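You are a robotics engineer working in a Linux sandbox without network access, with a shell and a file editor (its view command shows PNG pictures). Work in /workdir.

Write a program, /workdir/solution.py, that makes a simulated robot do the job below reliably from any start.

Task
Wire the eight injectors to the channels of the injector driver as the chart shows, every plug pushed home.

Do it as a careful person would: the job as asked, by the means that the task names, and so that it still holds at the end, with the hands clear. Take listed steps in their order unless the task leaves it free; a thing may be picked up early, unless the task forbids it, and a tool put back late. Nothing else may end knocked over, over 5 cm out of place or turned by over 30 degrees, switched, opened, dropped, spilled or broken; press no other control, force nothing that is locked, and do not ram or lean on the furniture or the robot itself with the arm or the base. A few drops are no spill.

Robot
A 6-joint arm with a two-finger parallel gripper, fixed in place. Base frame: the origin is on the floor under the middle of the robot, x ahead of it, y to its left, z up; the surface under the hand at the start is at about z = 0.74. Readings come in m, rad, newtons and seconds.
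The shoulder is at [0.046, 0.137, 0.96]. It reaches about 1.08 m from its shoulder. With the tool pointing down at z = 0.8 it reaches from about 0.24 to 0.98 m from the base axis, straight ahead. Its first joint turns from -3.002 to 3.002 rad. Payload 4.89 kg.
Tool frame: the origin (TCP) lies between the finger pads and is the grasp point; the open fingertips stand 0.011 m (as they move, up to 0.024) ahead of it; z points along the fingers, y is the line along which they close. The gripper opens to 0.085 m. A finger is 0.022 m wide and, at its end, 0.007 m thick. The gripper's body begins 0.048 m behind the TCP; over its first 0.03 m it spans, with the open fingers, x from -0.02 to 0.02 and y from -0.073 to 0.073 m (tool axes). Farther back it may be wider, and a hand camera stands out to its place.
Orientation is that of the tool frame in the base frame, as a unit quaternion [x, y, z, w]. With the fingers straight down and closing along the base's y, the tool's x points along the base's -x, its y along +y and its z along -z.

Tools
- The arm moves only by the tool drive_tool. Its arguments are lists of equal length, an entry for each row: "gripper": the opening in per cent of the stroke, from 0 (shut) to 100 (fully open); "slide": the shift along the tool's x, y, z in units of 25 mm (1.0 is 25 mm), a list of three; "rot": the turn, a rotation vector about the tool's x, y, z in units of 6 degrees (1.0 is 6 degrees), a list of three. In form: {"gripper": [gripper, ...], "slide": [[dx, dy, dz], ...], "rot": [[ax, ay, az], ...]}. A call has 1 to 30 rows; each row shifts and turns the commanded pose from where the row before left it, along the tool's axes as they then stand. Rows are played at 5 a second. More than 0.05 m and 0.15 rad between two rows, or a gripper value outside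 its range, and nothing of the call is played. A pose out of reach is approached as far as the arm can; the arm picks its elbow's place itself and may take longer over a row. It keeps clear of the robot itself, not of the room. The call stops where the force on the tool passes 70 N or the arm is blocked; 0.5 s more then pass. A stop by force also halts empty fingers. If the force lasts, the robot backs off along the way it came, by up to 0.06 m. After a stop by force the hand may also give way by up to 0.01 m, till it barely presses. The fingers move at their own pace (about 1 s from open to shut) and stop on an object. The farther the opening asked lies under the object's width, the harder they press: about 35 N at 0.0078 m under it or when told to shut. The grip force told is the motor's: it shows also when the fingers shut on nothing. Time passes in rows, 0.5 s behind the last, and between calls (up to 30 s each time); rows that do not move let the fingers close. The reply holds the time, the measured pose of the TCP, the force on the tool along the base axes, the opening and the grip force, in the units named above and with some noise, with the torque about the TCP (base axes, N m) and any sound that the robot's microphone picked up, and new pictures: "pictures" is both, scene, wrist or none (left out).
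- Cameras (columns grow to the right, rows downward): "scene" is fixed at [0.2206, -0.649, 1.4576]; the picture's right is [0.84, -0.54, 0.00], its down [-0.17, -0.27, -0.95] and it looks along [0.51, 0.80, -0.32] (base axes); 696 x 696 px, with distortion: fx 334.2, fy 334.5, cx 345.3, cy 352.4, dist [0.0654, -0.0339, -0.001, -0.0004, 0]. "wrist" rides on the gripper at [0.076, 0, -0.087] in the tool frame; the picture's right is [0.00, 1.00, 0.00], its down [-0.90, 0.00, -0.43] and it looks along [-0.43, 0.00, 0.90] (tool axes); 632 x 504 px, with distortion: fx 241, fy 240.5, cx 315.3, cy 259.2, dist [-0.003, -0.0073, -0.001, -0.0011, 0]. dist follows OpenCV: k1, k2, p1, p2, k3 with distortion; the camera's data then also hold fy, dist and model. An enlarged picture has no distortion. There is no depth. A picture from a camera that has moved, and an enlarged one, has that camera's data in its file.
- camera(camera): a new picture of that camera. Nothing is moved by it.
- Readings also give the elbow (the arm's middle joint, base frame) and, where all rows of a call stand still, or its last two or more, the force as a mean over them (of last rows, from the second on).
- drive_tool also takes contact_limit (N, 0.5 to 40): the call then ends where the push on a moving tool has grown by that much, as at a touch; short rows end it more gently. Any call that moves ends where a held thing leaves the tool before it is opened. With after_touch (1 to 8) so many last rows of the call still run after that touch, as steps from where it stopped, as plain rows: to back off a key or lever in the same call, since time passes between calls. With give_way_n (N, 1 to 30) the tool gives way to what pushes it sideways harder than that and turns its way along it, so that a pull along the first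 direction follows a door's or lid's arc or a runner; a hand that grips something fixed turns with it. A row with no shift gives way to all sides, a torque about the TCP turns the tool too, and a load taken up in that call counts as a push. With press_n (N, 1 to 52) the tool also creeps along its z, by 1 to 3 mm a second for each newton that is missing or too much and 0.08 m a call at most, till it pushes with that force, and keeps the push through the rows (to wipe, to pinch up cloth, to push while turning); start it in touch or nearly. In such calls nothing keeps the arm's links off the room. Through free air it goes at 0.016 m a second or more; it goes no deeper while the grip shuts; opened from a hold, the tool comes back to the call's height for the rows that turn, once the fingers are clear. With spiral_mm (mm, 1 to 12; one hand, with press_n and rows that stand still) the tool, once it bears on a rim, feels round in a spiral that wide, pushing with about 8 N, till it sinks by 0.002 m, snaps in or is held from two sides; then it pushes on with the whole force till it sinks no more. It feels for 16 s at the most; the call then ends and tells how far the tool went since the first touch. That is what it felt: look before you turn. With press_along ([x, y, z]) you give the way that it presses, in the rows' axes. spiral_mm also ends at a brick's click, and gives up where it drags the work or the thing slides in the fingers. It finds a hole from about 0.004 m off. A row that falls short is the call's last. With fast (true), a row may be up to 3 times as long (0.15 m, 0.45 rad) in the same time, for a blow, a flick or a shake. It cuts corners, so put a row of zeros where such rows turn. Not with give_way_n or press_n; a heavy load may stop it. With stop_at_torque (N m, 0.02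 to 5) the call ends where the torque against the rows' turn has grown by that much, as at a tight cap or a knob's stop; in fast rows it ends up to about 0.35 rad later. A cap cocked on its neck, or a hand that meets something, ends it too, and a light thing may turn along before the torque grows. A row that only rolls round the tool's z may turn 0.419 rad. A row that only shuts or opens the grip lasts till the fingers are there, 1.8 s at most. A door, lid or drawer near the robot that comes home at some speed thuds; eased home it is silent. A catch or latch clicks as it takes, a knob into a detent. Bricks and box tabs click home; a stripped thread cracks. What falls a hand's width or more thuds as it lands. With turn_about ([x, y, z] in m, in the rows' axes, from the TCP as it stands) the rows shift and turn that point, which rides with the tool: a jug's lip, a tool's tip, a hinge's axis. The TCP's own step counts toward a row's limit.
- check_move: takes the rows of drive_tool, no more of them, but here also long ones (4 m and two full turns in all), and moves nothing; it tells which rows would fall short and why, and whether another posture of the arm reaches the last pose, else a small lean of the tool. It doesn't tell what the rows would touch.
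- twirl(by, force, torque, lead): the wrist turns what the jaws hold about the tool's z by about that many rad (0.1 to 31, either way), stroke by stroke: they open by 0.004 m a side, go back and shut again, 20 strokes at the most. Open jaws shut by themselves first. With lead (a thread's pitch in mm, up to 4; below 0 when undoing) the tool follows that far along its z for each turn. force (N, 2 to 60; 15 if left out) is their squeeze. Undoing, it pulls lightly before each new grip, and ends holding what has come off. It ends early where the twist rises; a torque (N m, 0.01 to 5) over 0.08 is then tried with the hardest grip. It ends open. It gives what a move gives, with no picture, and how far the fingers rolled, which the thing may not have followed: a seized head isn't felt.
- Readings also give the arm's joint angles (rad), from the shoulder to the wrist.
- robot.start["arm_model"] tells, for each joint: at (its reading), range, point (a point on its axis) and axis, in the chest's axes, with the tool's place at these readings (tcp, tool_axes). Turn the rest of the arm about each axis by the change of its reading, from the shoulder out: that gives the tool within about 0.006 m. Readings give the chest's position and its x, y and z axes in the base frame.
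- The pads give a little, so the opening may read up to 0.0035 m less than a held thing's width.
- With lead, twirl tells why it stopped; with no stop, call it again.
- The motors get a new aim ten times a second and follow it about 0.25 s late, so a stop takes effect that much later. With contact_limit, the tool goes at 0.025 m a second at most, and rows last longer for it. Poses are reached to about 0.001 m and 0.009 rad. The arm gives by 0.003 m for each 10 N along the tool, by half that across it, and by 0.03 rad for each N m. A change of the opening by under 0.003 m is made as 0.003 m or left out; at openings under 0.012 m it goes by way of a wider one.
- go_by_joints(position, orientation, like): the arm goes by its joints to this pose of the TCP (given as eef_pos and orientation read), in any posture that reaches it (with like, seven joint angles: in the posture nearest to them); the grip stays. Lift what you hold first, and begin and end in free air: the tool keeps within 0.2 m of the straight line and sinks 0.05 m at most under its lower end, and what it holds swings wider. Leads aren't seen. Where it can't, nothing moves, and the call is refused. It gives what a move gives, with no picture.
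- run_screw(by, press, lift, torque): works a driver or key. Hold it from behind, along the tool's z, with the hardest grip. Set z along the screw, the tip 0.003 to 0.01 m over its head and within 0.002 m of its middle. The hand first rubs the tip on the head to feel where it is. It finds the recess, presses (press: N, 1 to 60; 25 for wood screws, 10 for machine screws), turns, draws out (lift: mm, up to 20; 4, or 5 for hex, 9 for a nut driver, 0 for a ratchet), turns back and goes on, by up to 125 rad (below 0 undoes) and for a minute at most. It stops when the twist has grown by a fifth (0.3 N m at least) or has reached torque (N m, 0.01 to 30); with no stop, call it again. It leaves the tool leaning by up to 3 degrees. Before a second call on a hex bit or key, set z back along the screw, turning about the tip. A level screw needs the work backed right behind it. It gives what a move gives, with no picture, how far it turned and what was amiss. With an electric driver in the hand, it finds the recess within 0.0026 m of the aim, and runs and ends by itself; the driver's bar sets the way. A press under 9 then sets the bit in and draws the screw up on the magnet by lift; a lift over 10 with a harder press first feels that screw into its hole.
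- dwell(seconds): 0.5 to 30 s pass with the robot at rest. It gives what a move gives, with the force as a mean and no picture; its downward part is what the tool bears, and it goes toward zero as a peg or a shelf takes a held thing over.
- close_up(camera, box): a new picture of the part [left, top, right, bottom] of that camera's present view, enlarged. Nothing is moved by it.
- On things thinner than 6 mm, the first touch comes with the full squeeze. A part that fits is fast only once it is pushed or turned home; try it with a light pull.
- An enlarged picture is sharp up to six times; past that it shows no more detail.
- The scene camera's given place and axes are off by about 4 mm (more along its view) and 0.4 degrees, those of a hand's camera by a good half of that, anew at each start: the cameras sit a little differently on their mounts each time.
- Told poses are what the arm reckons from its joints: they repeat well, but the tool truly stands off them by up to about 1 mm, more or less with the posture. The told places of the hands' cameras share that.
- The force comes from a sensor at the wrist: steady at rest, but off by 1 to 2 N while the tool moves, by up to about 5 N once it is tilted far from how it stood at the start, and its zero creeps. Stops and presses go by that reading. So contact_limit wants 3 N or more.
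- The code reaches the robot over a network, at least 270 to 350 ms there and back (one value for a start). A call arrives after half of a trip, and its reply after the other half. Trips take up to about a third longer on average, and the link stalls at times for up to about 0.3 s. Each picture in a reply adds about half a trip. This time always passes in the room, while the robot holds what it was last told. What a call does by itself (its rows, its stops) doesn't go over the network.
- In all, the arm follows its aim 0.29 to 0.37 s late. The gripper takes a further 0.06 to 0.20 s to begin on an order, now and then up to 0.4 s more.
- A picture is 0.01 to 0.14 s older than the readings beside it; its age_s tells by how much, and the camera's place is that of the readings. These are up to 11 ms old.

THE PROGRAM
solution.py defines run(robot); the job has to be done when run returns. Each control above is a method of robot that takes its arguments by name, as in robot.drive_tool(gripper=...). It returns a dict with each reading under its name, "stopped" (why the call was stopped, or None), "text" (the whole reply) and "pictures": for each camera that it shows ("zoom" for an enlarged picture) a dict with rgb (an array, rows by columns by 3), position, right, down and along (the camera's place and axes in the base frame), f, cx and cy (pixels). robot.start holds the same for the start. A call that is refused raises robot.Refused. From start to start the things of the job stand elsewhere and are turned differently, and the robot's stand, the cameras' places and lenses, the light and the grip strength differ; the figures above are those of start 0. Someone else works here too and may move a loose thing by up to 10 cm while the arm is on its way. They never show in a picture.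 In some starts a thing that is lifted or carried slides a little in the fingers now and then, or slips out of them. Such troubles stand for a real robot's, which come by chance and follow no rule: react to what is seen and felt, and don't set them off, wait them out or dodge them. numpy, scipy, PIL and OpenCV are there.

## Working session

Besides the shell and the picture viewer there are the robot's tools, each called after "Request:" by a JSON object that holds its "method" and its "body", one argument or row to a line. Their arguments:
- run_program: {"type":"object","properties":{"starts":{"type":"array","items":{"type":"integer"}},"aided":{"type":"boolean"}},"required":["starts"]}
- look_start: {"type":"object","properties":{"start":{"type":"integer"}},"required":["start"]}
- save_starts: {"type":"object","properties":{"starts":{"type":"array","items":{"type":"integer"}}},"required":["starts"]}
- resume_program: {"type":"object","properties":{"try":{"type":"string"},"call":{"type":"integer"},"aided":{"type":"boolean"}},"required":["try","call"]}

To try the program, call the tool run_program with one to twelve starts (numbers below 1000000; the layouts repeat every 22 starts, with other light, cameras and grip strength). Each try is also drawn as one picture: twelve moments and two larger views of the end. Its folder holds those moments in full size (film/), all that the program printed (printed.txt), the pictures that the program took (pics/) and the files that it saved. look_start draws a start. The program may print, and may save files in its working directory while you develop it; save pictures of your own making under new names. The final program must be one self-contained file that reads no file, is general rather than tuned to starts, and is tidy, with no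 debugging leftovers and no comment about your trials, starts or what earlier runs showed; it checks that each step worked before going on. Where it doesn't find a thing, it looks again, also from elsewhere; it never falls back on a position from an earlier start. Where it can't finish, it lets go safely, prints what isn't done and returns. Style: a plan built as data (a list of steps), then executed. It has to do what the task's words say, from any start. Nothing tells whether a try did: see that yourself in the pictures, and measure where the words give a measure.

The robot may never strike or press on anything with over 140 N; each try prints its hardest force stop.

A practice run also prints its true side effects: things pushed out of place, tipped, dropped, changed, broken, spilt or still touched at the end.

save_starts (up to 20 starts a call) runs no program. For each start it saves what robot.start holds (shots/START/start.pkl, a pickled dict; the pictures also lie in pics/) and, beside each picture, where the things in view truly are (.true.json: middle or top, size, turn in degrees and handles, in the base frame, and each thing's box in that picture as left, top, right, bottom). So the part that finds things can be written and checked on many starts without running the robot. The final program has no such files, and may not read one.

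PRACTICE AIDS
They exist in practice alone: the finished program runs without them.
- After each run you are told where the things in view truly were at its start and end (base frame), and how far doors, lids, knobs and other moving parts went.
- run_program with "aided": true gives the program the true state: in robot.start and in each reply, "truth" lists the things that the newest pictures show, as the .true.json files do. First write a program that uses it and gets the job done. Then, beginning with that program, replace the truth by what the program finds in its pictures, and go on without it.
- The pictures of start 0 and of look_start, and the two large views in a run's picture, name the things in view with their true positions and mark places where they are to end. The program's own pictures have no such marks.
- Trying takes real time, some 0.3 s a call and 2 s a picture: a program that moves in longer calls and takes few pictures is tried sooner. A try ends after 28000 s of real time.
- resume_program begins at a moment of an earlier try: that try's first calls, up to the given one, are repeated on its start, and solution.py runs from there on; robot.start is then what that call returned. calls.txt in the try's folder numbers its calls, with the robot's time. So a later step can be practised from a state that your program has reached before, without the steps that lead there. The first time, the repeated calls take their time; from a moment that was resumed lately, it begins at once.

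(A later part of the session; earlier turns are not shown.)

```bash
cd /workdir && cat src/00_head* src/10_* src/20_*
```

```text
"""Wires eight injectors to the channels of their driver as the chart shows."""

from collections import Counter
from dataclasses import dataclass, replace
from functools import cached_property

import cv2
import numpy as np
from scipy import ndimage, optimize, sparse
from scipy.sparse.csgraph import dijkstra
from scipy.spatial.transform import Rotation


# --------------------------------------------------------------------------- geometry

UP = np.array([0.0, 0.0, 1.0])
MM = 0.001


def unit(vector):
    return vector / np.linalg.norm(vector, axis=-1, keepdims=True)


def wrap(angle):
    return (angle + np.pi) % (2 * np.pi) - np.pi


def level(heading):
    """The level unit vector with this heading."""
    return np.array([np.cos(heading), np.sin(heading), 0.0])


def attitude(heading, pitch=0.0, roll=0.0):
    """Axes (columns: ahead, left, up) of a thing whose nose is raised by pitch; takes arrays too."""
    angles = np.stack(np.broadcast_arrays(heading, -np.asarray(pitch), roll), -1)
    return Rotation.from_euler("ZYX", angles).as_matrix()


def grid(*axes):
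    """All combinations of the values, one a row."""
    return np.stack(np.meshgrid(*axes, indexing="ij"), -1).reshape(-1, len(axes))


def span(half, step):
    count = int(round(half / step))
    return np.arange(-count, count + 1) * step


def along_line(corners, step):
    """Points along a polyline and the line's direction at each."""
    corners = np.asarray(corners, float)
    points, directions = [], []
    for a, b in zip(corners, corners[1:]):
        count = max(1, int(round(np.linalg.norm(b - a) / step)))
        points.append(a + (np.arange(count)[:, None] + 0.5) / count * (b - a))
        directions.append(np.tile(unit(b - a), (count, 1)))
    return np.vstack(points), np.vstack(directions)


def arc(centre, first, second, angles):
    """Points of the circle with these two radius vectors, and its direction at each."""
    cos, sin = np.cos(angles)[:, None], np.sin(angles)[:, None]
    return centre + cos * first + sin * second, unit(cos * second - sin * first)


def stacked(parts):
    """Joins a list of (points, directions, ...) tuples, column by column."""
    return tuple(np.vstack(column) for column in zip(*parts))


class Frame:
    """An origin and axes (columns) in the base frame."""

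    def __init__(self, origin, axes):
        self.origin, self.axes = np.asarray(origin, float), np.asarray(axes, float)

    def to_base(self, points):
        return self.origin + np.asarray(points, float) @ self.axes.T

    def from_base(self, points):
        return (np.asarray(points, float) - self.origin) @ self.axes

    @property
    def ahead(self):
        return self.axes[:, 0]

    @property
    def heading(self):
        return float(np.arctan2(self.axes[1, 0], self.axes[0, 0]))

    @property
    def pitch(self):
        return float(np.arcsin(self.axes[2, 0]))


# --------------------------------------------------------------------------- pictures

class View:
    """A picture with its camera, corrected by offset: a shift and a turn in the camera's axes."""

    def __init__(self, picture, offset=np.zeros(6)):
        self.rgb = picture.get("rgb")
        told = np.array([picture["right"], picture["down"], picture["along"]], float).T
        self.eye = np.asarray(picture["position"], float) + told @ offset[:3]
        self.axes = told @ Rotation.from_rotvec(offset[3:]).as_matrix()
        self.focal = np.array([picture["f"], picture.get("fy", picture["f"])], float)
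        self.centre = np.array([picture["cx"], picture["cy"]], float)
        self.dist = picture.get("dist")

    def project(self, points):
        local = (np.asarray(points) - self.eye) @ self.axes
        xy = local[..., :2] / np.maximum(local[..., 2:], 1e-3)
        if self.dist is not None:
            k1, k2, p1, p2, k3 = self.dist
            x, y = xy[..., 0], xy[..., 1]
            r2 = np.minimum(x * x + y * y, 3.5)
            gain = 1 + r2 * (k1 + r2 * (k2 + r2 * k3))
            xy = np.stack([x * gain + 2 * p1 * x * y + p2 * (r2 + 2 * x * x),
                           y * gain + p1 * (r2 + 2 * y * y) + 2 * p2 * x * y], -1)
        return xy * self.focal + self.centre

    def inside(self, pixels, margin=1):
        size = np.array(self.rgb.shape[1::-1])
        return np.all((pixels >= margin) & (pixels <= size - 1 - margin), -1)

    def scale(self, point):
        """Pixels to the metre at that point."""
        return self.focal[0] / ((point - self.eye) @ self.axes[:, 2])

    def normals(self, points, directions):
        """Pixels of the points of an edge, and the edge's normals in the picture."""
        pixels = self.project(points)
        tangent = unit(self.project(points + 1e-4 * directions) - pixels + 1e-12)
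        return pixels, np.stack([-tangent[..., 1], tangent[..., 0]], -1)

    @cached_property
    def smooth(self):
        return cv2.GaussianBlur(self.rgb.astype(np.float32), (0, 0), 0.8) + 12.0

    @cached_property
    def tone(self):
        """Logarithmic colours, in which light and colour cast are mere offsets."""
        return np.log(self.smooth)

    def flat(self, frame, rows, columns, image=None):
        """The picture as it lies in the frame's xy plane, and where that plane is in view."""
        pixels = self.project(frame.to_base(grid(rows, columns, [0.0])))
        pixels = pixels.reshape(len(rows), len(columns), 2)
        return sample(self.tone if image is None else image, pixels), self.inside(pixels)


def sample(image, pixels):
    """The image's values at an array of (column, row) places."""
    places = np.clip(pixels, -1e4, 1e4).astype(np.float32).reshape(-1, 2)
    width = 1024
    padded = np.resize(places, (len(places) // width + 1, width, 2))
    values = cv2.remap(image, padded, None, cv2.INTER_LINEAR, borderMode=cv2.BORDER_REPLICATE)
    return values.reshape(-1, *image.shape[2:])[:len(places)].reshape(pixels.shape[:-1] + image.shape[2:])


def fit_edges(view, model, start, sigma, reaches, floor=0.02):
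    """Moves a model onto the picture's edges.

    model(values) gives points on its edges, their directions and, for each, the way the tone
    changes across it (zeros for any way). sigma tells how far each value may stray from start, and
    reaches how many pixels each round searches. Returns the values and the share of edges found.
    """
    start, sigma = np.asarray(start, float), np.asarray(sigma, float)
    values, found = start.copy(), 0.0
    for reach in reaches:
        points, directions, change = model(values)
        pixels, normals = view.normals(points, directions)
        steps = span(reach + 1, 0.5)
        profile = sample(view.smooth, pixels[:, None] + steps[:, None] * normals[:, None])
        slope = (profile[:, 2:] - profile[:, :-2]) / profile.mean(1, keepdims=True)
        strength = np.where(change.any(1)[:, None], np.einsum("nsc,nc->ns", slope, change),
                            np.linalg.norm(slope, axis=2))
        steps = steps[1:-1]
        peak = (strength[:, 1:-1] >= strength[:, :-2]) & (strength[:, 1:-1] > strength[:, 2:])
        merit = peak * np.sqrt(np.maximum(strength[:, 1:-1], 0)) * np.exp(-(steps[1:-1] / reach) ** 2)
        best = 1 + merit.argmax(1)
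        before, top, after = (strength[np.arange(len(best)), best + k] for k in (-1, 0, 1))
        offset = steps[best] + 0.25 * (before - after) / np.minimum(before - 2 * top + after, -1e-9)
        valid = (merit.max(1) > 0) & (top > floor) & view.inside(pixels, 2)
        offset = np.where(valid, offset, 0.0)
        trust = valid * np.minimum(top / (4 * floor), 1.0)
        jacobian = np.stack([
            np.sum((view.project(model(values + 1e-3 * sigma * axis)[0]) - pixels) * normals, 1) * 1e3
            for axis in np.eye(len(values))], 1)
        step = np.zeros(len(values))
        for tolerance in (1.0, 0.5, 0.3, 0.3):
            miss = (offset - jacobian @ step) / max(tolerance * reach, 0.7)
            weight = trust / (1 + miss ** 2) ** 2 * 2 / reach ** 2
            step = np.linalg.solve(jacobian.T @ (jacobian * weight[:, None]) + np.eye(len(values)),
                                   jacobian.T @ (weight * offset) - (values - start) / sigma)
        values = values + step * sigma
        found = float(np.mean(valid & (np.abs(offset - jacobian @ step) < 1.5)))
    return values, found


# --------------------------------------------------------------------------- the arm
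# A pose of the hand is a Frame at the TCP: ahead is the way the camera faces, up is up the fingers.

TOOL_AXES = np.diag([-1.0, 1.0, -1.0])
STROKE = 0.0853
GIVE = 0.00032
ROW_SHIFT, ROW_TURN = 0.048, 0.14
UPPER_ARM, FOREARM, WRIST_SIDE, WRIST_AHEAD, HAND_LENGTH = 0.425, 0.392, 0.134, 0.100, 0.242


class Setback(Exception):
    """A step did not work as planned."""


def hand_pose(place, heading, pitch=0.0, roll=0.0):
    """Fingers down, rolled about the heading, then leaning forward by pitch."""
    return Frame(place, Rotation.from_euler("ZXY", [heading, roll, -pitch]).as_matrix())


def shifted(pose, shift):
    return Frame(pose.origin + shift, pose.axes)


class Arm:
    """Drives the hand to poses in the base frame and takes pictures with its camera."""

    def __init__(self, robot):
        self.robot = robot
        self.reading = robot.start
        model = robot.start["arm_model"]
        self.shoulder = np.array(model["point"][0]) + robot.start["chest position"]
        self.wrist_range = model["range"][-1][1]
        self.aim = self.pose
        self.opening = STROKE
        self.hitch = None
        self.sounds = []
        self.lens = {k: v for k, v in robot.start["pictures"]["wrist"].items() if k != "rgb"}
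        self.picture_size = np.array(robot.start["pictures"]["wrist"]["rgb"].shape[1::-1])
        start = Frame(self.pose.origin, np.array(model["tool_axes"]).T @ TOOL_AXES)
        camera = View(self.lens)
        self.mount = Frame(start.from_base(camera.eye), start.axes.T @ camera.axes)
        self.camera_offset = np.zeros(6)

    @property
    def pose(self):
        axes = Rotation.from_quat(self.reading["orientation"]).as_matrix()
        return Frame(self.reading["eef_pos"], axes @ TOOL_AXES)

    @property
    def force(self):
        return np.array(self.reading.get("mean force", self.reading["force"]))

    @property
    def width(self):
        return self.reading["width"]

    def posture(self, pose):
        """For this pose: the first and the last joint's angle, and where the forearm ends."""
        wrist = pose.to_base([0, 0, HAND_LENGTH]) - self.shoulder
        base = np.arctan2(wrist[1], wrist[0]) - np.arcsin(min(1.0, WRIST_SIDE / np.hypot(*wrist[:2])))
        side = level(base + np.pi / 2)
        ahead = unit(np.cross(side, pose.axes[:, 2]))
        twist = np.arctan2(ahead @ pose.axes[:, 1], ahead @ pose.axes[:, 0])
        return base, twist, wrist - WRIST_AHEAD * ahead - WRIST_SIDE * side

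    def reaches(self, pose, spare=0.008):
        """Whether the arm gets there with reach to spare and its elbow clear of the robot's body."""
        base, _, forearm_end = self.posture(pose)
        reach = np.linalg.norm(forearm_end)
        if not 0.17 < reach < UPPER_ARM + FOREARM - spare:
            return False
        bend = np.arccos((UPPER_ARM ** 2 + reach ** 2 - FOREARM ** 2) / (2 * UPPER_ARM * reach))
        lean_back = bend - np.arctan2(forearm_end @ level(base), forearm_end[2])
        return lean_back < 0.55 and UPPER_ARM * np.sin(lean_back) * abs(np.sin(base)) < 0.08

    def turns_to(self, pose):
        """Whether the last joint stays well within its range in this pose."""
        return abs(self.posture(pose)[1]) < self.wrist_range - 0.12

    def nearest_reached(self, pose, most_lean=0):
        """The pose, leaning out by up to so many degrees and drawn towards the middle of the arm's
        range as far as need be."""
        out = unit((pose.origin - self.shoulder) * [1, 1, 0])
        inward = self.shoulder + 0.55 * out + 0.05 * UP - pose.origin
        poses = (Frame(pose.origin + part * inward, Rotation.from_rotvec(lean * np.cross(out, UP)).as_matrix() @ pose.axes)
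                 for part, lean in grid(np.linspace(0, 1, 41), np.radians(np.arange(0, most_lean + 1, 10))))
        return next((near for near in poses if self.reaches(near, 0.015)), pose)

    def path(self, start, end, pace):
        """Poses from start to end, a row apart, turning the way round that the wrist allows."""
        first, last = (Rotation.from_matrix(pose.axes).as_euler("ZXY") for pose in (start, end))
        (base0, twist0, _), (base1, twist1, _) = self.posture(start), self.posture(end)
        expected = (base1 - base0) - (twist1 - twist0)
        turn = last - first
        turn[0] = expected + wrap(turn[0] - expected)
        shift = end.origin - start.origin
        turned = np.hypot(abs(turn[0]) + abs(turn[1] * np.sin(first[2])), np.linalg.norm(turn[1:]))
        count = max(1, int(np.ceil(max(np.linalg.norm(shift) / pace, turned / ROW_TURN))))
        return [Frame(start.origin + part * shift, Rotation.from_euler("ZXY", first + part * turn).as_matrix())
                for part in np.arange(1, count + 1) / count]

    def route(self, start, end, pace, detours=2):
        """The path from start to end, bent inwards where it would leave the arm's range."""
        poses = self.path(start, end, pace)
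        beyond = [pose for pose in poses[:-1] if not self.reaches(pose, 0.004)]
        if not beyond or not detours:
            return poses
        via = self.nearest_reached(beyond[len(beyond) // 2])
        return self.route(start, via, pace, detours - 1) + self.route(via, end, pace, detours - 1)

    def move(self, *poses, opening=None, pace=ROW_SHIFT, rest=0, **options):
        """Goes through the poses in straight lines, then rests some rows. False if it did not arrive."""
        if opening is not None:
            self.opening = opening
        steps = [self.aim]
        for pose in poses:
            steps += self.route(steps[-1], pose, pace)
        steps += [steps[-1]] * rest
        for first in range(0, len(steps) - 1, 30):
            pairs = list(zip(steps[first:first + 30], steps[first + 1:first + 31]))
            self.note(self.robot.drive_tool(
                gripper=[min(100.0, 100 * self.opening / STROKE)] * len(pairs),
                slide=[(TOOL_AXES @ a.from_base(b.origin) / 0.025).tolist() for a, b in pairs],
                rot=[(TOOL_AXES @ Rotation.from_matrix(a.axes.T @ b.axes).as_rotvec(degrees=True) / 6).tolist()
                     for a, b in pairs], **options))
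            self.aim, self.hitch = pairs[-1][1], self.reading["stopped"]
            miss = np.linalg.norm(self.pose.origin - self.aim.origin)
            if poses and miss > 0.005 + 1.3 * GIVE * np.linalg.norm(self.force):
                self.hitch = self.hitch or "it fell short"
            if self.hitch:
                self.aim = self.pose
                return False
        if poses:
            self.correct_aim()
        return True

    def correct_aim(self):
        """Keeps the reckoned aim from drifting off the arm's own, which shows where nothing pushes."""
        if np.linalg.norm(self.force) < 2.0:
            turn = Rotation.from_matrix(self.pose.axes @ self.aim.axes.T).as_rotvec()
            self.aim = Frame(self.aim.origin + 0.3 * (self.pose.origin - self.aim.origin),
                             Rotation.from_rotvec(0.3 * turn).as_matrix() @ self.aim.axes)

    def go(self, *poses, **options):
        """A move that has to arrive."""
        if not self.move(*poses, **options):
            raise Setback(f"the arm did not arrive: {self.hitch}")

    def note(self, reading):
        self.reading = reading
        self.sounds += [line for line in reading["text"].splitlines() if line.startswith("heard")]

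    def heard(self, sound):
        """How often that sound has been heard so far."""
        return sum(line.count(sound) for line in self.sounds)

    def camera_at(self, pose):
        """The hand camera, without a picture, as it stands in this pose."""
        right, down, along = (pose.axes @ self.mount.axes).T
        place = pose.to_base(self.mount.origin)
        return View({**self.lens, "position": place, "right": right, "down": down, "along": along},
                    self.camera_offset)

    def look(self, points=None, margin=0.0):
        """A picture, enlarged so that it holds the points with a margin (in metres) round them."""
        if points is None:
            return View(self.robot.camera(camera="wrist")["pictures"]["wrist"], self.camera_offset)
        camera = self.camera_at(self.pose)
        points = np.atleast_2d(points)
        pixels = camera.project(points)
        low, high = pixels.min(0), pixels.max(0)
        size = high - low + 2 * margin * abs(camera.scale(points.mean(0)))
        size = self.picture_size * np.clip(np.max(size / self.picture_size), 1 / 6, 1)
        corner = np.clip((low + high - size) / 2, 0, self.picture_size - size)
        reply = self.robot.close_up(camera="wrist", box=[int(v) for v in (*corner, *(corner + size))])
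        return View(reply["pictures"]["zoom"], self.camera_offset)


def finger_outline(width):
    """The edges of the two open fingertips that the hand camera sees, in the hand's frame."""
    half, tip, thick, corner = 0.0109, -0.011, 0.0066, 0.005
    parts = []
    for side in (1, -1):
        inner, outer = side * width / 2, side * (width / 2 + thick)
        brow = corner * np.array([0.17, 0, 0.44]) + [-half, 0, tip]
        parts += [along_line([[half, inner, 0.015], [half, inner, tip + corner]], MM),
                  arc([half - corner, inner, tip + corner], [corner, 0, 0], [0, 0, -corner], np.arange(0.1, 1.5, 0.17)),
                  along_line([[half - corner, inner, tip], [corner - half, inner, tip]], MM),
                  along_line([brow + [0, inner + side * MM, 0], brow + [0, outer - side * MM, 0]], 0.5 * MM),
                  along_line([[-half, outer, tip + corner], [-half, outer, 0.015]], MM)]
    return stacked(parts)


def camera_offset(view, hand, width):
    """How the camera truly sits on its mount, from the open fingertips, and the share of them found."""
    points, directions = finger_outline(width)
    points, directions = hand.to_base(points) - view.eye, directions @ hand.axes.T

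    def model(offset):
        turn = view.axes @ Rotation.from_rotvec(offset[3:]).as_matrix() @ view.axes.T
        return view.eye + (points - view.axes @ offset[:3]) @ turn, directions @ turn, np.zeros_like(points)

    return fit_edges(view, model, np.zeros(6), [0.003] * 3 + [0.004] * 3, (30, 20, 15, 8, 4, 2, 1.5))
```

```bash
cd /workdir && cat src/30_* src/40_*
```

```text
# --------------------------------------------------------------------------- the rig
# Its frame stands on the table under the middle of the driver's front: x into the sockets, y to
# the left (channel A, injector 1), z up.

TABLE_Z = 0.74
CHANNELS = "ABCDEFGH"
SOCKET_Y = (3.5 - np.arange(8)) * 0.046
SOCKET_XZ = {"pin": (0.0, 0.030), "flat": (0.090, 0.146)}
DRIVER_TOP = 0.064
RIG_BOXES = (((0.0, -0.188, 0.0), (0.06, 0.188, DRIVER_TOP)), ((0.004, -0.211, 0.0), (0.15, 0.211, 0.009)),
             ((0.09, -0.195, 0.0), (0.155, 0.195, 0.10)), ((0.09, -0.178, 0.10), (0.16, 0.178, 0.175)))
GREY = np.ones(3) / np.sqrt(3)
REDDER = np.array([0.0, -1.0, -1.0]) / np.sqrt(2)


def socket_place(kind, index):
    x, z = SOCKET_XZ[kind]
    return np.array([x, SOCKET_Y[index], z])


def spot_driver(view):
    """A rough frame of the rig from the driver's pale top and blue label, and how well they match."""
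    step = 0.004
    axis = span(0.9, step)
    plane = Frame([*view.eye[:2], TABLE_Z + DRIVER_TOP], np.eye(3))
    tone, seen = view.flat(plane, axis, axis)
    cues = np.dstack([tone.mean(2), tone[..., 2] - tone[..., 0], seen]).astype(np.float32)
    zones = {"top": grid([0.006, 0.03], np.linspace(-0.18, 0.18, 12)),
             "ends": grid([0.045], [-0.175, -0.15, -0.125, 0.125, 0.15, 0.175]),
             "label": grid([0.045], np.linspace(-0.1, 0.1, 10)),
             "rail": grid([0.11, 0.13], np.linspace(-0.18, 0.18, 8)),
             "table": np.vstack([grid([-0.05], np.linspace(-0.12, 0.12, 6)), grid([0.01, 0.03], [-0.22, 0.22])])}

    def match(poses):
        cos, sin = np.cos(poses[:, 2:]), np.sin(poses[:, 2:])
        light, blue, share = {}, {}, 1.0
        for name, (x, y) in ((name, zone.T) for name, zone in zones.items()):
            places = np.stack([poses[:, 1:2] + sin * x + cos * y, poses[:, :1] + cos * x - sin * y], -1)
            light[name], blue[name], inside = sample(cues, (places - axis[0]) / step).T
            share = share * inside.mean(0)
        pale, tint = light["top"].mean(0), blue["top"].mean(0)
        tests = [1 - np.abs(light["top"] - pale) / 0.5, 1 - np.abs(blue["top"] - tint) / 0.3,
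                 1 - np.abs(light["ends"] - pale) / 0.5, (blue["label"] - tint) / 0.4,
                 (pale - light["rail"]) / 0.8, (blue["rail"] - tint + 0.2) / 0.6, (tint - blue["table"]) / 0.3]
        return share * np.prod([np.clip(test, 0, 1).mean(0) for test in tests], 0) ** 0.5

    bluer = np.where(seen, cues[..., 1] - cv2.blur(cues[..., 1], (15, 15)), 0)[::2, ::2]
    labels = axis[2 * np.column_stack(np.unravel_index(np.argsort(-bluer, None)[:700], bluer.shape))]
    headings = np.radians(np.arange(0, 360, 5))
    poses = np.column_stack([np.repeat(labels, len(headings), 0), np.tile(headings, len(labels))])
    poses[:, :2] -= 0.045 * np.column_stack([np.cos(poses[:, 2]), np.sin(poses[:, 2])])
    nearby = grid(span(0.012, 0.003), span(0.012, 0.003), np.radians(span(4, 1)))
    poses = (poses[np.argsort(-match(poses))[:12], None] + nearby).reshape(-1, 3)
    scores = match(poses)
    x, y, heading = poses[scores.argmax()]
    return Frame(plane.to_base([x, y, -DRIVER_TOP]), attitude(heading)), float(scores.max())


def socket_outline(kind):
    """The edges of a socket's mark about its middle, and how the colour changes across them, inwards."""
    if kind == "pin":
        edges = [(arc(np.zeros(3), [0, r, 0], [0, 0, r], np.radians(np.arange(0, 360, 10))), change)
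                 for r, change in ((0.0087, REDDER), (0.0055, -REDDER))]
    else:
        edges = [(along_line([[0, w, -h], [0, w, h], [0, -w, h], [0, -w, -h], [0, w, -h]], MM), change)
                 for w, h, change in ((0.0071, 0.00465, GREY), (0.0058, 0.00315, -GREY))]
    return stacked([(points, directions, np.tile(change, (len(points), 1))) for (points, directions), change in edges])


def fit_rig(view, rough):
    """The rig's frame from the eight red rings, and the share of their edges found."""
    points, directions, change = socket_outline("pin")
    points, directions, change = stacked([(points + socket_place("pin", k), directions, change) for k in range(8)])

    def frame(values):
        return Frame(rough.to_base(values[:3]), attitude(rough.heading + values[3]))

    def model(values):
        rig = frame(values)
        return rig.to_base(points), directions @ rig.axes.T, change

    values, found = fit_edges(view, model, np.zeros(4), [0.01, 0.01, 0.002, 0.06], (25, 20, 15, 10, 6, 4, 2, 1.5))
    return frame(values * [1, 1, 0, 1]), found


def fit_socket(view, socket, kind, hand, gap):
    """A socket's frame as it shows between the fingers, and the share of its edges found."""
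    points, directions, change = socket_outline(kind)
    points, directions = socket.to_base(points), directions @ socket.axes.T
    shown = np.abs(hand.from_base(points)[:, 1]) < gap / 2
    shift, found = fit_edges(view, lambda shift: (points[shown] + shift, directions[shown], change[shown]),
                             np.zeros(3), [0.0015] * 3, (20, 12, 6, 3, 2), floor=0.012)
    return shifted(socket, shift), found


# --------------------------------------------------------------------------- the chart
# Its frame lies in the middle of its lower edge: x up its face, y to the left, z out of its face.

CHART_SIZE, CHART_LEAN = (0.302, 0.424), np.radians(60)
CHART_Y = 0.1145 - 0.0426 * np.arange(8)
LETTER_ROW, NUMBER_ROW, STUB = 0.1355, 0.228, 0.0235


def find_chart(view, rig):
    """The chart's frame from its rows of red squares and black discs, and how well they match."""
    zones = {"red": grid(LETTER_ROW + np.array([-0.013, 0.013]), np.r_[CHART_Y - 0.014, CHART_Y + 0.014], [0]),
             "black": grid([NUMBER_ROW], np.r_[CHART_Y - 0.0135, CHART_Y + 0.0135], [0]),
             "pale": np.vstack([grid([0.06, LETTER_ROW + 0.023], CHART_Y, [0]),
                                grid([LETTER_ROW, NUMBER_ROW], np.r_[CHART_Y + 0.0213, CHART_Y[-1] - 0.023], [0])])}
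    poses = grid(np.arange(0.16, 0.42, 0.008), span(0.22, 0.006), np.radians(span(30, 5)))
    for keep, step in ((20, 0.003), (3, 0.001), (1, 0.0005), (1, 0)):
        origins, axes = rig.to_base(poses * [1, 1, 0]), attitude(rig.heading + poses[:, 2], CHART_LEAN)
        red, black, pale = (sample(view.tone, view.project(origins[:, None] + zone @ axes.transpose(0, 2, 1)))
                            for zone in zones.values())
        paper = pale.mean(1, keepdims=True)
        red, black, pale = red - paper, black - paper, pale - paper
        tests = [(red[..., 0] - red[..., 1]) / 0.8, -black[..., 0] / 0.9, 1 + pale[..., 1] / 0.7]
        scores = np.prod([np.clip(test, 0, 1).mean(1) for test in tests], 0)
        best = np.argsort(-scores)[:keep]
        poses = (poses[best, None] + step * grid(span(2, 1), span(2, 1), span(12, 6))).reshape(-1, 3)
    return Frame(origins[best[0]], axes[best[0]]), float(scores[best[0]])


def read_chart(view, chart):
    """The injector that each channel's line leads to, or None if the lines are not clear."""
    step = MM / 2
    rows, columns = np.arange(LETTER_ROW + 0.015, NUMBER_ROW - 0.015, step), span(0.2, step)
    green = view.flat(chart, rows, columns)[0][..., 1]
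    ink = ndimage.maximum_filter(ndimage.grey_closing(green, 15) - green, 3) > 0.25
    parts = np.linspace(0.05, 0.95, 60)
    x = LETTER_ROW + STUB + parts * (NUMBER_ROW - LETTER_ROW - 2 * STUB)
    y = CHART_Y[:, None, None] * (1 - parts) + CHART_Y[None, :, None] * parts
    readings = []
    for up, left in grid(span(0.003, step), span(0.003, step)):
        drawn = ink[np.rint((x + up - rows[0]) / step).astype(int),
                    np.rint((y + left - columns[0]) / step).astype(int)].mean(2)
        channels, injectors = optimize.linear_sum_assignment(-drawn)
        readings.append((drawn[channels, injectors].min(), injectors.tolist()))
    clearness, injectors = max(readings)
    return injectors if clearness > 0.85 else None


# --------------------------------------------------------------------------- plugs
# A plug's frame lies in the middle of its shoulder, with x along the contact.

LEADS = {"red": (0.85, 0.13, 0.11), "blue": (0.13, 0.32, 0.78), "yellow": (0.97, 0.80, 0.10),
         "green": (0.13, 0.62, 0.22), "white": (0.92, 0.92, 0.90), "orange": (0.92, 0.42, 0.08),
         "purple": (0.52, 0.22, 0.70), "black": (0.13, 0.13, 0.14)}
MATERIALS = {"wood": (0.62, 0.50, 0.37), "brass": (0.85, 0.68, 0.28), "steel": (0.66, 0.66, 0.68), **LEADS}
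BODY_LENGTH, BOOT_LENGTH, CORD_LENGTH = 0.030, 0.010, 0.34


@dataclass(frozen=True)
class Shape:
    kind: str
    width: float
    height: float
    taper: float
    contact: tuple
    metal: str


PIN = Shape("pin", 0.013, 0.013, 0.0005, (0.016, 0.004, 0.004), "brass")
FLAT = Shape("flat", 0.017, 0.013, 0.0, (0.010, 0.011, 0.006), "steel")
FLAT_ON_EDGE = Shape("flat", 0.013, 0.017, 0.0, (0.010, 0.006, 0.011), "steel")
CORD = Shape("cord", 0.004, 0.004, 0.0, (0.0, 0.0, 0.0), "")
WAYS_TO_LIE = ((PIN, 0.0, 1.0), (FLAT, 0.0, 1.0), (FLAT_ON_EDGE, 0.0, 0.85),
               (PIN, -0.22, 0.8), (PIN, 0.22, 0.8), (FLAT, -0.22, 0.8), (FLAT, 0.22, 0.8))


@dataclass
class Plug:
    colour: str
    shape: Shape
    frame: Frame
    score: float

    @property
    def name(self):
        return f"{self.colour} {self.shape.kind} plug"

    @property
    def middle(self):
        return self.frame.to_base([-BODY_LENGTH / 2, 0, 0])

    @property
    def parts(self):
        """The plug, its nose and the cord behind its boot, each as a thing to be gripped like a plug."""
        nose = replace(self.shape, kind="nose")
        return [self] + [Plug(self.colour, shape, shifted(self.frame, ahead * self.frame.ahead), self.score)
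                         for shape, ahead in ((nose, 0.016), (CORD, -0.036))]


class Palette:
    """Tells how much a pixel is like each material, given the tone of the bare table."""

    LOW, STEP, COUNT = np.log(12.0), 0.05, 64

    def __init__(self, wood_tone):
        light = (np.exp(wood_tone) - 12) / MATERIALS["wood"]
        levels = self.LOW + self.STEP * (np.arange(self.COUNT, dtype=np.float32) + 0.5)
        metric = (np.eye(3) - np.outer(GREY, GREY)) / 0.09 + np.outer(GREY, GREY) / 0.25
        cells = (grid(levels, levels, levels) @ metric).astype(np.float32)
        likeness = {}
        for name, albedo in MATERIALS.items():
            darkest = {"wood": 0.5, "white": 0.6, "steel": 0.45}.get(name, 0.4)
            shine = {"wood": 0.012, "brass": 0.012, "black": 0.05}.get(name, 0.14)
            shade, gloss = grid(np.geomspace(darkest, 1.35, 7), shine * np.linspace(0, 1, 5) ** 2).T[..., None]
            gloss = gloss * np.minimum(shade, 1) ** 3
            colours = np.minimum(light * shade * (np.power(albedo, 2.2) + gloss) ** (1 / 2.2), 255)
            looks = (np.log(colours + 12) @ metric).astype(np.float32)
            cost = (np.sum(looks ** 2, 1) - 2 * cells @ looks.T).min(1) + np.sum(cells ** 2, 1)
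            likeness[name] = np.exp(-cost / 2)
        self.tables = {name: value / (value + 0.02 + (name != "wood") * likeness["wood"])
                       for name, value in likeness.items()}

    def paint(self, view):
        """A map of the view for each material."""
        r, g, b = np.moveaxis(np.clip((view.tone - self.LOW) / self.STEP, 0, self.COUNT - 1).astype(int), -1, 0)
        cells = (r * self.COUNT + g) * self.COUNT + b
        return {name: table[cells] for name, table in self.tables.items()}


def plug_zones(shape):
    """Where a picture of the plug should show what, in its frame."""
    side, top, (length, wide, thick) = shape.width / 2, shape.height / 2, shape.contact
    rim = np.vstack([grid(np.linspace(-0.027, -0.003, 5), [-side - 0.002, side + 0.002]),
                     grid([-0.031, 0.001], [-side + 0.002, side - 0.002])])
    return {"body": grid(np.linspace(-0.028, -0.002, 6), [-side + 0.0018, 0, side - 0.0018], [top]),
            "rim above": np.column_stack([rim, np.full(len(rim), top - MM)]),
            "rim below": np.column_stack([rim, np.full(len(rim), -top + MM)]),
            "contact": grid(length - np.array([0.002, 0.0035, 0.005]), [-wide / 4, wide / 4], [thick / 2]),
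            "beside": grid([length * 0.7], [-wide / 2 - 0.0025, wide / 2 + 0.0025], [0.002]),
            "beyond": grid([length + 0.003, length + 0.007], [0], [0]),
            "boot": grid([-0.039, -0.037, -0.035], [0], [0.003]),
            "cord": grid([-0.049, -0.046, -0.043], [0], [0]),
            "around": grid([-0.04, -0.015, 0.01], [-0.02, 0.02], [-top])}


def likeness(view, maps, colour, shape, origins, axes):
    """For each of these frames, how well the picture shows such a plug there (0 to 1)."""
    zones = plug_zones(shape)

    def seen(zone, material):
        return sample(maps[material], view.project(origins[:, None] + zones[zone] @ axes.transpose(0, 2, 1)))

    rim = 1 - np.minimum(seen("rim above", colour), seen("rim below", colour)).mean(1)
    trim = (0.3 * seen("contact", shape.metal).mean(1) + 0.1 * (1 - seen("beside", "steel").mean(1))
            + 0.15 * (1 - seen("beyond", colour).mean(1)) + 0.2 * seen("boot", "black").mean(1)
            + 0.25 * seen("cord", colour).mean(1))
    table = np.minimum(2.5 * seen("around", "wood").mean(1), 1)
    return seen("body", colour).mean(1) ** 2 * rim ** 2 * (0.1 + 0.9 * trim) * (0.4 + 0.6 * table)


def blobs(view, paint, centre, radius):
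    """Places on the table near centre where the paint lies as thick as a plug's body, the thickest first."""
    step = 0.0015
    axis = span(radius, step)
    plane = Frame([*centre[:2], TABLE_Z + 0.011], np.eye(3))
    paint, seen = view.flat(plane, axis, axis, paint)
    mass = cv2.GaussianBlur(paint * seen, (0, 0), 0.005 / step) - cv2.GaussianBlur(paint, (0, 0), 0.016 / step)
    rows, columns = np.nonzero((mass > 0.2) & (mass == ndimage.maximum_filter(mass, 11)))
    order = np.argsort(-mass[rows, columns])
    return plane.to_base(np.column_stack([axis[rows], axis[columns], 0 * rows]))[order]


def fit_lying_plug(view, maps, colour, place):
    """The plug lying on the table near that place which best explains the picture."""
    fits = []
    for shape, pitch, odds in WAYS_TO_LIE:
        poses = np.array([[*place[:2], 0.0]])
        height = TABLE_Z + (shape.height + BODY_LENGTH * abs(np.sin(pitch))) / 2
        for reach, sway, turn, keep in ((span(0.009, 0.003), span(0.002, 0.002), span(180, 10), 6),
                                        (span(0.002, 0.001), span(0.002, 0.001), span(6, 3), 1),
                                        (span(0.001, 0.0005), span(0.001, 0.0005), span(3, 1), 1)):
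            moves = grid(reach, sway, np.radians(turn))
            headings = (poses[:, 2:] + moves[:, 2]).ravel()
            shifts = np.einsum("nij,nj->ni", attitude(headings)[:, :, :2], np.tile(moves[:, :2], (len(poses), 1)))
            middles = np.repeat(poses * [1, 1, 0], len(moves), 0) + shifts + height * UP
            axes = attitude(headings, pitch)
            origins = middles + BODY_LENGTH / 2 * axes[:, :, 0]
            scores = likeness(view, maps, colour, shape, origins, axes)
            best = np.argsort(-scores)[:keep]
            poses = np.column_stack([middles[best, :2], headings[best]])
        plug = Plug(colour, shape, Frame(origins[best[0]], axes[best[0]]), float(scores[best[0]]))
        fits.append((odds * plug.score, plug))
    return max(fits, key=lambda fit: fit[0])[1]


def plug_outline(shape):
    """The edges of a plug that show from behind and above, a (points, directions) pair for each."""
    side, top, (length, wide, thick) = shape.width / 2 - shape.taper, shape.height / 2 - shape.taper, shape.contact
    rear, end, across, bottom = -BODY_LENGTH, -BODY_LENGTH - BOOT_LENGTH, side - 0.002, 0.0004 - top
    lines = [[[-0.0005, -across, top - 0.0005], [-0.0005, across, top - 0.0005]],
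             [[rear, -across, top], [rear, across, top]],
             [[length, -wide / 4, thick / 2 - 0.0005], [length, wide / 4, thick / 2 - 0.0005]]]
    for s in (1, -1):
        lines += [[[rear + 0.0005, s * 0.0042, bottom], [rear + 0.0005, s * (side - MM), bottom]],
                  [[length - 0.005, s * wide / 2, thick / 2], [length - 0.002, s * wide / 2, thick / 2]],
                  [[rear - 0.002, s * 0.0038, 0], [end + MM, s * 0.0029, 0]],
                  [[-0.007, s * side, top - MM], [-0.002, s * side, top - MM]],
                  [[rear + MM, s * side, 0.002 - top], [rear + MM, s * side, 0]]]
    return [along_line(line, 0.4 * MM) for line in lines] + [
        arc([end - 0.0003, 0, 0], [0, 0.002, 0], [0, 0, 0.002], np.linspace(0.5, 2.64, 10))]


def fit_held_plug(view, hand, held, shape):
    """The plug's frame in the hand as the picture shows it, and the share of its edges found."""
    edges = plug_outline(shape)
    points, directions = stacked(edges)
    weights = np.concatenate([np.full(len(edge), len(edge) ** -0.5) for edge, _ in edges])
    plug = Frame(hand.to_base(held.origin), hand.axes @ held.axes)
    pivot = np.array([-BODY_LENGTH / 2, 0, 0])
    sight = unit((pivot - plug.from_base(view.eye)) * [1, 0, 1])
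    _, normals = view.normals(plug.to_base(points), directions @ plug.axes.T)
    slopes = [cv2.GaussianBlur(np.gradient(view.tone, axis=axis), (0, 0), 1.5) for axis in (1, 0)]

    across, deep, pitch = grid(span(0.008, 0.0003), span(0.006, 0.002), np.radians(span(18, 1.5))).T
    shifts = np.outer(across, np.cross(sight, [0, 1, 0])) + np.outer(deep, sight)
    pixels = view.project(plug.to_base((points - pivot) @ attitude(0, pitch).transpose(0, 2, 1) + (pivot + shifts)[:, None]))
    strength = np.linalg.norm(sum(sample(slope, pixels) * normals[:, k, None] for k, slope in enumerate(slopes)), axis=-1)
    scores = strength / (strength + 0.04) @ weights / weights.sum()
    best = np.argmax(scores - 0.03 * np.hypot(np.linalg.norm(shifts, axis=1) / 0.002, pitch / 0.07))

    def frame(values):
        axes = attitude(*values[3:])
        return Frame(plug.to_base(pivot + values[:3] - axes @ pivot), plug.axes @ axes)

    def model(values):
        return frame(values).to_base(points), directions @ frame(values).axes.T, np.zeros_like(points)

    values, found = fit_edges(view, model, [*shifts[best], 0, pitch[best], 0],
                              [0.0015, 0.0004, 0.0015, 0.02, 0.04, 0.04], (5, 3, 2, 1.5, 1.5), floor=0.012)
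    return Frame(hand.from_base(frame(values).origin), hand.axes.T @ frame(values).axes), found


def cheapest_way(cost, first, last):
    """The rows and columns of the cheapest way between two cells of a map."""
    cells = np.arange(cost.size).reshape(cost.shape)
    links = [(cells[:-1], cells[1:], 1.0), (cells[:, :-1], cells[:, 1:], 1.0),
             (cells[:-1, :-1], cells[1:, 1:], np.sqrt(2)), (cells[:-1, 1:], cells[1:, :-1], np.sqrt(2))]
    a, b, length = (np.concatenate([np.broadcast_to(link[k], link[0].shape).ravel() for link in links])
                    for k in range(3))
    graph = sparse.coo_matrix(((cost.flat[a] + cost.flat[b]) * length, (a, b)), (cost.size, cost.size))
    _, onward = dijkstra(graph, directed=False, indices=cells[last], return_predecessors=True)
    way = [cells[first]]
    while way[-1] != cells[last]:
        way.append(onward[way[-1]])
    return np.unravel_index(way, cost.shape)


def trace_lead(view, maps, pin, flat):
    """Follows the cord between two plugs. Gives how far it runs from each before another lead lies
    over it, and whether it touches another lead at all."""
    step = 0.0012
    axis = span(0.26, step)
    ends = np.array([plug.frame.to_base([-BODY_LENGTH - BOOT_LENGTH - 0.005, 0, 0]) for plug in (pin, flat)])
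    plane = Frame([*ends.mean(0)[:2], TABLE_Z + 0.004], np.eye(3))
    paints = {colour: view.flat(plane, axis, axis, maps[colour])[0] for colour in LEADS}
    tone, seen = view.flat(plane, axis, axis)
    light = tone.max(2)
    dark = np.clip((cv2.morphologyEx(light, cv2.MORPH_CLOSE, np.ones((9, 9))) - light - 0.35) / 0.2, 0, 1)
    coloured = np.max([paint for colour, paint in paints.items() if colour not in ("black", "white")], 0)
    paints["black"] = np.maximum(paints["black"], dark) * (1 - coloured)
    own = paints.pop(pin.colour)
    other = np.max(list(paints.values()), 0)
    cells = np.clip(np.rint((plane.from_base(ends)[:, :2] - axis[0]) / step), 0, len(axis) - 1).astype(int)
    way = cheapest_way(1 / np.where(seen, 0.008 + own + 0.04 * other, 0.02), *map(tuple, cells))
    run = np.r_[0, np.cumsum(np.hypot(*np.diff(way)))] * step
    covered = ndimage.binary_opening((own[way] < 0.3) & (other[way] > 0.5), [1, 1]) & (np.minimum(run, run[-1] - run) > 0.003)
    beside = ndimage.maximum_filter(ndimage.grey_opening(other * (1 - own), 2), 7)[way]
    touches = covered.any() or (beside[8:-8] > 0.6).any() or abs(run[-1] - CORD_LENGTH) > 0.06
    if not covered.any():
        return {"pin": np.inf, "flat": np.inf}, touches
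    return {"pin": run[covered][0], "flat": run[-1] - run[covered][-1]}, touches
```

```bash
cd /workdir && cat src/50_*
```

```text
# --------------------------------------------------------------------------- the bench

TRAVEL_HEIGHT, LOOP_ROOM, LANE_LENGTH, TABLE_HALF_WIDTH = 0.21, 0.185, 0.24, 0.6
SURE = 0.42
HAND_BALLS = np.array([[x, side * y, z, radius] for side in (1, -1) for x, y, z, radius in (
    (0.006, 0.016, -0.016, 0.005), (-0.006, 0.016, -0.016, 0.005), (0, 0.016, 0.0, 0.011), (0, 0.028, 0.018, 0.014),
    (0, 0.040, 0.042, 0.016), (0, 0.048, 0.07, 0.02), (0, 0, 0.10, 0.04), (0, 0, 0.15, 0.042), (0, 0, 0.2, 0.045),
    (0, 0, 0.26, 0.065), (-0.08, 0.006, 0.097, 0.026))])


def outwards(channel, x, out):
    """A shift in the rig's frame: x towards the driver, and out towards its end on the channel's side."""
    return np.stack([x, out * np.sign(SOCKET_Y[channel])], -1)


def beside(channel, x, out):
    return outwards(channel, x, out) + [0, SOCKET_Y[channel]]


class Bench:
    """What is known of the workplace, and the looking that finds it out."""

    def __init__(self, arm):
        self.arm = arm
        self.rig = self.chart = self.palette = self.wiring = None
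        self.seated = {}

    def over_rig(self, x, y, z, pitch=0.0, turn=0.0):
        """A pose of the hand in the rig's frame, angles in degrees."""
        return hand_pose(self.rig.to_base([x, y, z]), self.rig.heading + np.radians(turn), np.radians(pitch))

    def socket(self, kind, index):
        return Frame(self.rig.to_base(socket_place(kind, index)), self.rig.axes)

    def distance(self, points):
        """How far the points are from the rig, the plugs in it and the chart."""
        boxes = [(self.rig, low, high) for low, high in RIG_BOXES]
        boxes += [(self.socket(*seat), (-0.036, -0.008, -0.007), (0, 0.008, 0.007)) for seat in self.seated]
        if self.chart is not None:
            boxes.append((self.chart, (0, -CHART_SIZE[1] / 2, -0.03), (CHART_SIZE[0], CHART_SIZE[1] / 2, 0.002)))
        local = [(frame.from_base(points), low, high) for frame, low, high in boxes]
        return np.min([np.linalg.norm(p - np.clip(p, low, high), axis=-1) for p, low, high in local], 0)

    def clearance(self, pose):
        return float(np.min(self.distance(pose.to_base(HAND_BALLS[:, :3])) - HAND_BALLS[:, 3]))

    def in_sight(self, view, places):
        """Whether the camera sees each place past the fingers, the rig and the plugs in it."""
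        places = np.atleast_2d(places)[:, None]
        rays = places + np.linspace(0, 1, 100)[:, None] * (view.eye - places)
        x, y, z = np.moveaxis(np.abs(self.arm.pose.from_base(rays) - 0.035 * UP), -1, 0)
        fingers = (x < 0.013) & (y > self.arm.width / 2 - 0.002) & (y < 0.075) & (z < 0.05)
        return (self.distance(rays).min(1) > 0) & ~fingers.any(1)

    def lifted(self, pose):
        """The pose at travelling height, or higher."""
        return self.arm.nearest_reached(shifted(pose, max(0.0, TABLE_Z + TRAVEL_HEIGHT - pose.origin[2]) * UP))

    def climb(self, start):
        """Goes to start and up to travelling height, feeling for a lead that catches on the hand."""
        arm, came_from = self.arm, self.arm.aim
        side = np.sign(self.rig.from_base(start.origin)[1])
        for aside in ([0, 0, 0], [-0.02, 0.04 * side, 0], [-0.08, 0, 0]):
            low = arm.nearest_reached(shifted(start, self.rig.axes @ aside))
            if arm.move(low, self.lifted(low), contact_limit=7):
                return
            if "left the tool" in arm.hitch:
                raise Setback("the plug slipped out of the fingers")
            arm.move(shifted(arm.aim, (came_from.origin - arm.aim.origin)[2] * UP), came_from, contact_limit=12)
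        raise Setback("a lead has caught on the hand")

    def leave_loops(self):
        """If the hand is low among the wired leads, takes it out sideways from under them and up."""
        wired = [SOCKET_Y[index] for kind, index in self.seated
                 if kind == "pin" and ("flat", self.wiring[index]) in self.seated]
        if not wired:
            return
        x, y, z = self.rig.from_base(self.arm.aim.origin)
        right, left = min(wired) - LOOP_ROOM, max(wired) + LOOP_ROOM
        if -0.25 < x < 0 and right - 0.03 < y < left + 0.03 and z < TRAVEL_HEIGHT - 0.02:
            out = min(y, right) if y - right < left - y else max(y, left)
            self.climb(shifted(self.arm.aim, self.rig.axes @ [min(0.0, -0.04 - x), out - y, 0]))

    def travel(self, pose, **options):
        """Takes the empty hand to the pose, over the top of the rig and its leads."""
        arm = self.arm
        if np.linalg.norm(pose.origin - arm.aim.origin) < 0.04 and pose.ahead @ arm.aim.ahead > 0.9:
            return arm.go(pose, **options)
        self.leave_loops()
        stops = [self.lifted(end) for end in (arm.aim, pose) if end.origin[2] < TABLE_Z + TRAVEL_HEIGHT - 0.01]
        arm.go(*stops, pose, **options)

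    def view_from(self, pose, points, margin=0.0):
        self.travel(self.arm.nearest_reached(pose), opening=STROKE, rest=1)
        return self.arm.look(points, margin)

    def find_rig(self):
        """Spots the driver from above, sets the camera right and measures the rig by its rings."""
        arm = self.arm
        azimuth = np.arctan2(*(arm.pose.origin - arm.shoulder)[1::-1])
        arm.go(hand_pose(arm.shoulder + 0.55 * level(azimuth) + 0.18 * UP, arm.pose.heading), opening=STROKE)
        for bearing in (np.clip(azimuth, -0.4, 0.4), 0.5, -0.2, -0.7, 1.0):
            arm.go(hand_pose(arm.shoulder + 0.44 * level(bearing) + 0.28 * UP, bearing, 0.1), rest=1)
            view = arm.look()
            self.rig, score = spot_driver(view)
            if score > 0.33 and self.measure_rig():
                return
        raise Setback("the injector driver was not found")

    def measure_rig(self):
        arm = self.arm
        tips = [[-0.011, -0.05, -0.011], [-0.011, 0.05, -0.011], [0.011, 0, 0.012]]
        self.travel(self.over_rig(-0.13, 0, 0.08), rest=1)
        offset, found = camera_offset(arm.look(arm.pose.to_base(tips), 0.008), arm.pose, arm.width)
        if found < 0.7:
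            return False
        arm.camera_offset = arm.camera_offset + offset
        arm.go(arm.nearest_reached(self.over_rig(-0.08, 0, 0.15, 35)), rest=1)
        view = arm.look([self.socket("pin", k).origin for k in (0, 7)], 0.03)
        self.rig, found = fit_rig(view, self.rig)
        bare = self.rig.to_base(grid(np.linspace(-0.08, -0.015, 10), span(0.13, 0.01), [0]))
        self.palette = Palette(np.median(sample(view.tone, view.project(bare)), 0))
        return found > 0.9

    def study_chart(self):
        """Finds the chart and reads from it which injector belongs to each channel."""
        for x, y, z, pitch in ((0.09, 0, 0.40, 35), (0.05, 0.1, 0.36, 30), (0.05, -0.1, 0.36, 30)):
            chart, score = find_chart(self.view_from(self.over_rig(x, y, z, pitch), None), self.rig)
            if score < 0.2:
                continue
            view = self.arm.look(chart.to_base(grid([LETTER_ROW, NUMBER_ROW], CHART_Y, [0])), 0.04)
            chart, score = find_chart(view, self.rig)
            self.wiring = read_chart(view, chart)
            if self.wiring is not None:
                self.chart = chart
                return
        raise Setback("the chart could not be read")

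    def spot_plugs(self, view, maps, colours, centre, radius):
        """Rough places of plug bodies that lie on the table in the view, by colour."""
        ring = 0.022 * np.array([level(angle) for angle in np.radians(np.arange(0, 360, 20))]) - 0.011 * UP
        spots = {}
        for colour in colours:
            places = blobs(view, maps[colour], centre, radius)
            on_table = sample(maps["wood"], view.project(places[:, None] + ring)).mean(1) > 0.25
            on_table &= np.abs(self.rig.from_base(places)[:, 1]) < TABLE_HALF_WIDTH - 0.015
            spots[colour] = places[on_table & self.in_sight(view, places)][:4]
        return {colour: places for colour, places in spots.items() if len(places)}

    def examine(self, colour, place):
        """The plug near that place, from an enlarged picture."""
        view = self.arm.look(place, 0.05)
        plug = fit_lying_plug(view, self.palette.paint(view), colour, place)
        plug.score *= self.in_sight(view, plug.middle)[0]
        return plug

    def overlook(self, x, y):
        """A picture from above of the table round that place of the rig's frame."""
        place = self.rig.to_base([x, y, 0])
        view = self.view_from(self.over_rig(x + 0.015, y, 0.27), place, 0.17)
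        return view, self.palette.paint(view), place

    def loose_plugs(self, view, maps, place, colours):
        """Yields the plugs, by kind, of each lead that shows, the lead nearest the table's front first."""
        spots = self.spot_plugs(view, maps, colours, place, 0.24)
        for colour in sorted(spots, key=lambda colour: self.rig.from_base(spots[colour][:2])[:, 0].mean()):
            plugs = {}
            for spot in spots[colour]:
                if len(plugs) < 2 and all(np.linalg.norm(spot - plug.middle) > 0.015 for plug in plugs.values()):
                    plug = self.examine(colour, spot)
                    if plug.score > SURE:
                        plugs.setdefault(plug.shape.kind, plug)
            if plugs:
                yield plugs

    def lead_ends(self, plugs):
        """For each of a lead's plugs: how far the cord runs from it uncovered, and whether it lies apart."""
        if len(plugs) < 2:
            return [(plug, 0.0, False) for plug in plugs.values()]
        extent = [plug.frame.to_base([x, 0, 0]) for plug in plugs.values() for x in (0, -0.2)]
        view = self.arm.look(extent, 0.025)
        runs, touches = trace_lead(view, self.palette.paint(view), plugs["pin"], plugs["flat"])
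        return [(plug, runs[kind], not touches) for kind, plug in plugs.items()]

    def find_plug(self, colour, kind, channel):
        """That plug, if it lies on the table on the channel's side."""
        for x, y in (beside(channel, -0.09, 0.19), beside(channel, 0.08, 0.22), beside(channel, -0.13, 0.0)):
            for plugs in self.loose_plugs(*self.overlook(x, y), [colour]):
                if kind in plugs:
                    return plugs[kind]
        return None

    def free_lane(self, colour, channel):
        """Two bare places beside the channel, as far apart as the plugs of this lead come to lie."""
        view = self.view_from(self.over_rig(*beside(channel, -0.075, 0.19), 0.27), None)
        maps = self.palette.paint(view)
        clutter = cv2.GaussianBlur(np.max([maps[other] for other in LEADS if other != colour], 0), (0, 0), 3) ** 3

        def barest(wanted, choices, patch):
            shifts = outwards(channel, *grid(*(np.arange(low, high + MM, 0.01) for low, high in choices)).T)
            patch = outwards(channel, *grid(*(np.arange(low, high + MM, 0.004) for low, high in patch)).T)
            around = np.insert(wanted + shifts[:, None] + patch, 2, 0.005, axis=2)
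            cost = sample(clutter, view.project(self.rig.to_base(around))).mean(1)
            return wanted + shifts[np.argmin(cost + 0.05 * np.linalg.norm(shifts, axis=1))]

        inner = barest(beside(channel, -0.09, 0.08), ((-0.05, 0.01), (0, 0.08)), ((-0.032, 0.06), (-0.04, 0.04)))
        outer = [0, inner[1]] + outwards(channel, -0.1, LANE_LENGTH)
        return inner, barest(outer, ((-0.05, 0.04), (-0.03, 0.05)), ((-0.036, 0.036), (-0.11, 0.02)))

    def empty_seats(self):
        """Looks over the sockets that were plugged; gives those whose plug shows from nowhere."""
        missing = dict(self.seated)
        top = grid(np.linspace(-0.027, -0.006, 8), span(0.004, 0.002), [PIN.height / 2])
        for x, y in ((0.0, 0.09), (0.0, -0.09), (0.07, 0.0), (-0.04, 0.0), (0.05, 0.16), (0.05, -0.16)):
            if not missing:
                break
            view = self.view_from(self.over_rig(x, y, 0.28, -10), None)
            maps = self.palette.paint(view)
            missing = {seat: colour for seat, colour in missing.items()
                       if sample(maps[colour], view.project(self.socket(*seat).to_base(top))).mean() < 0.4}
        return list(missing)
```

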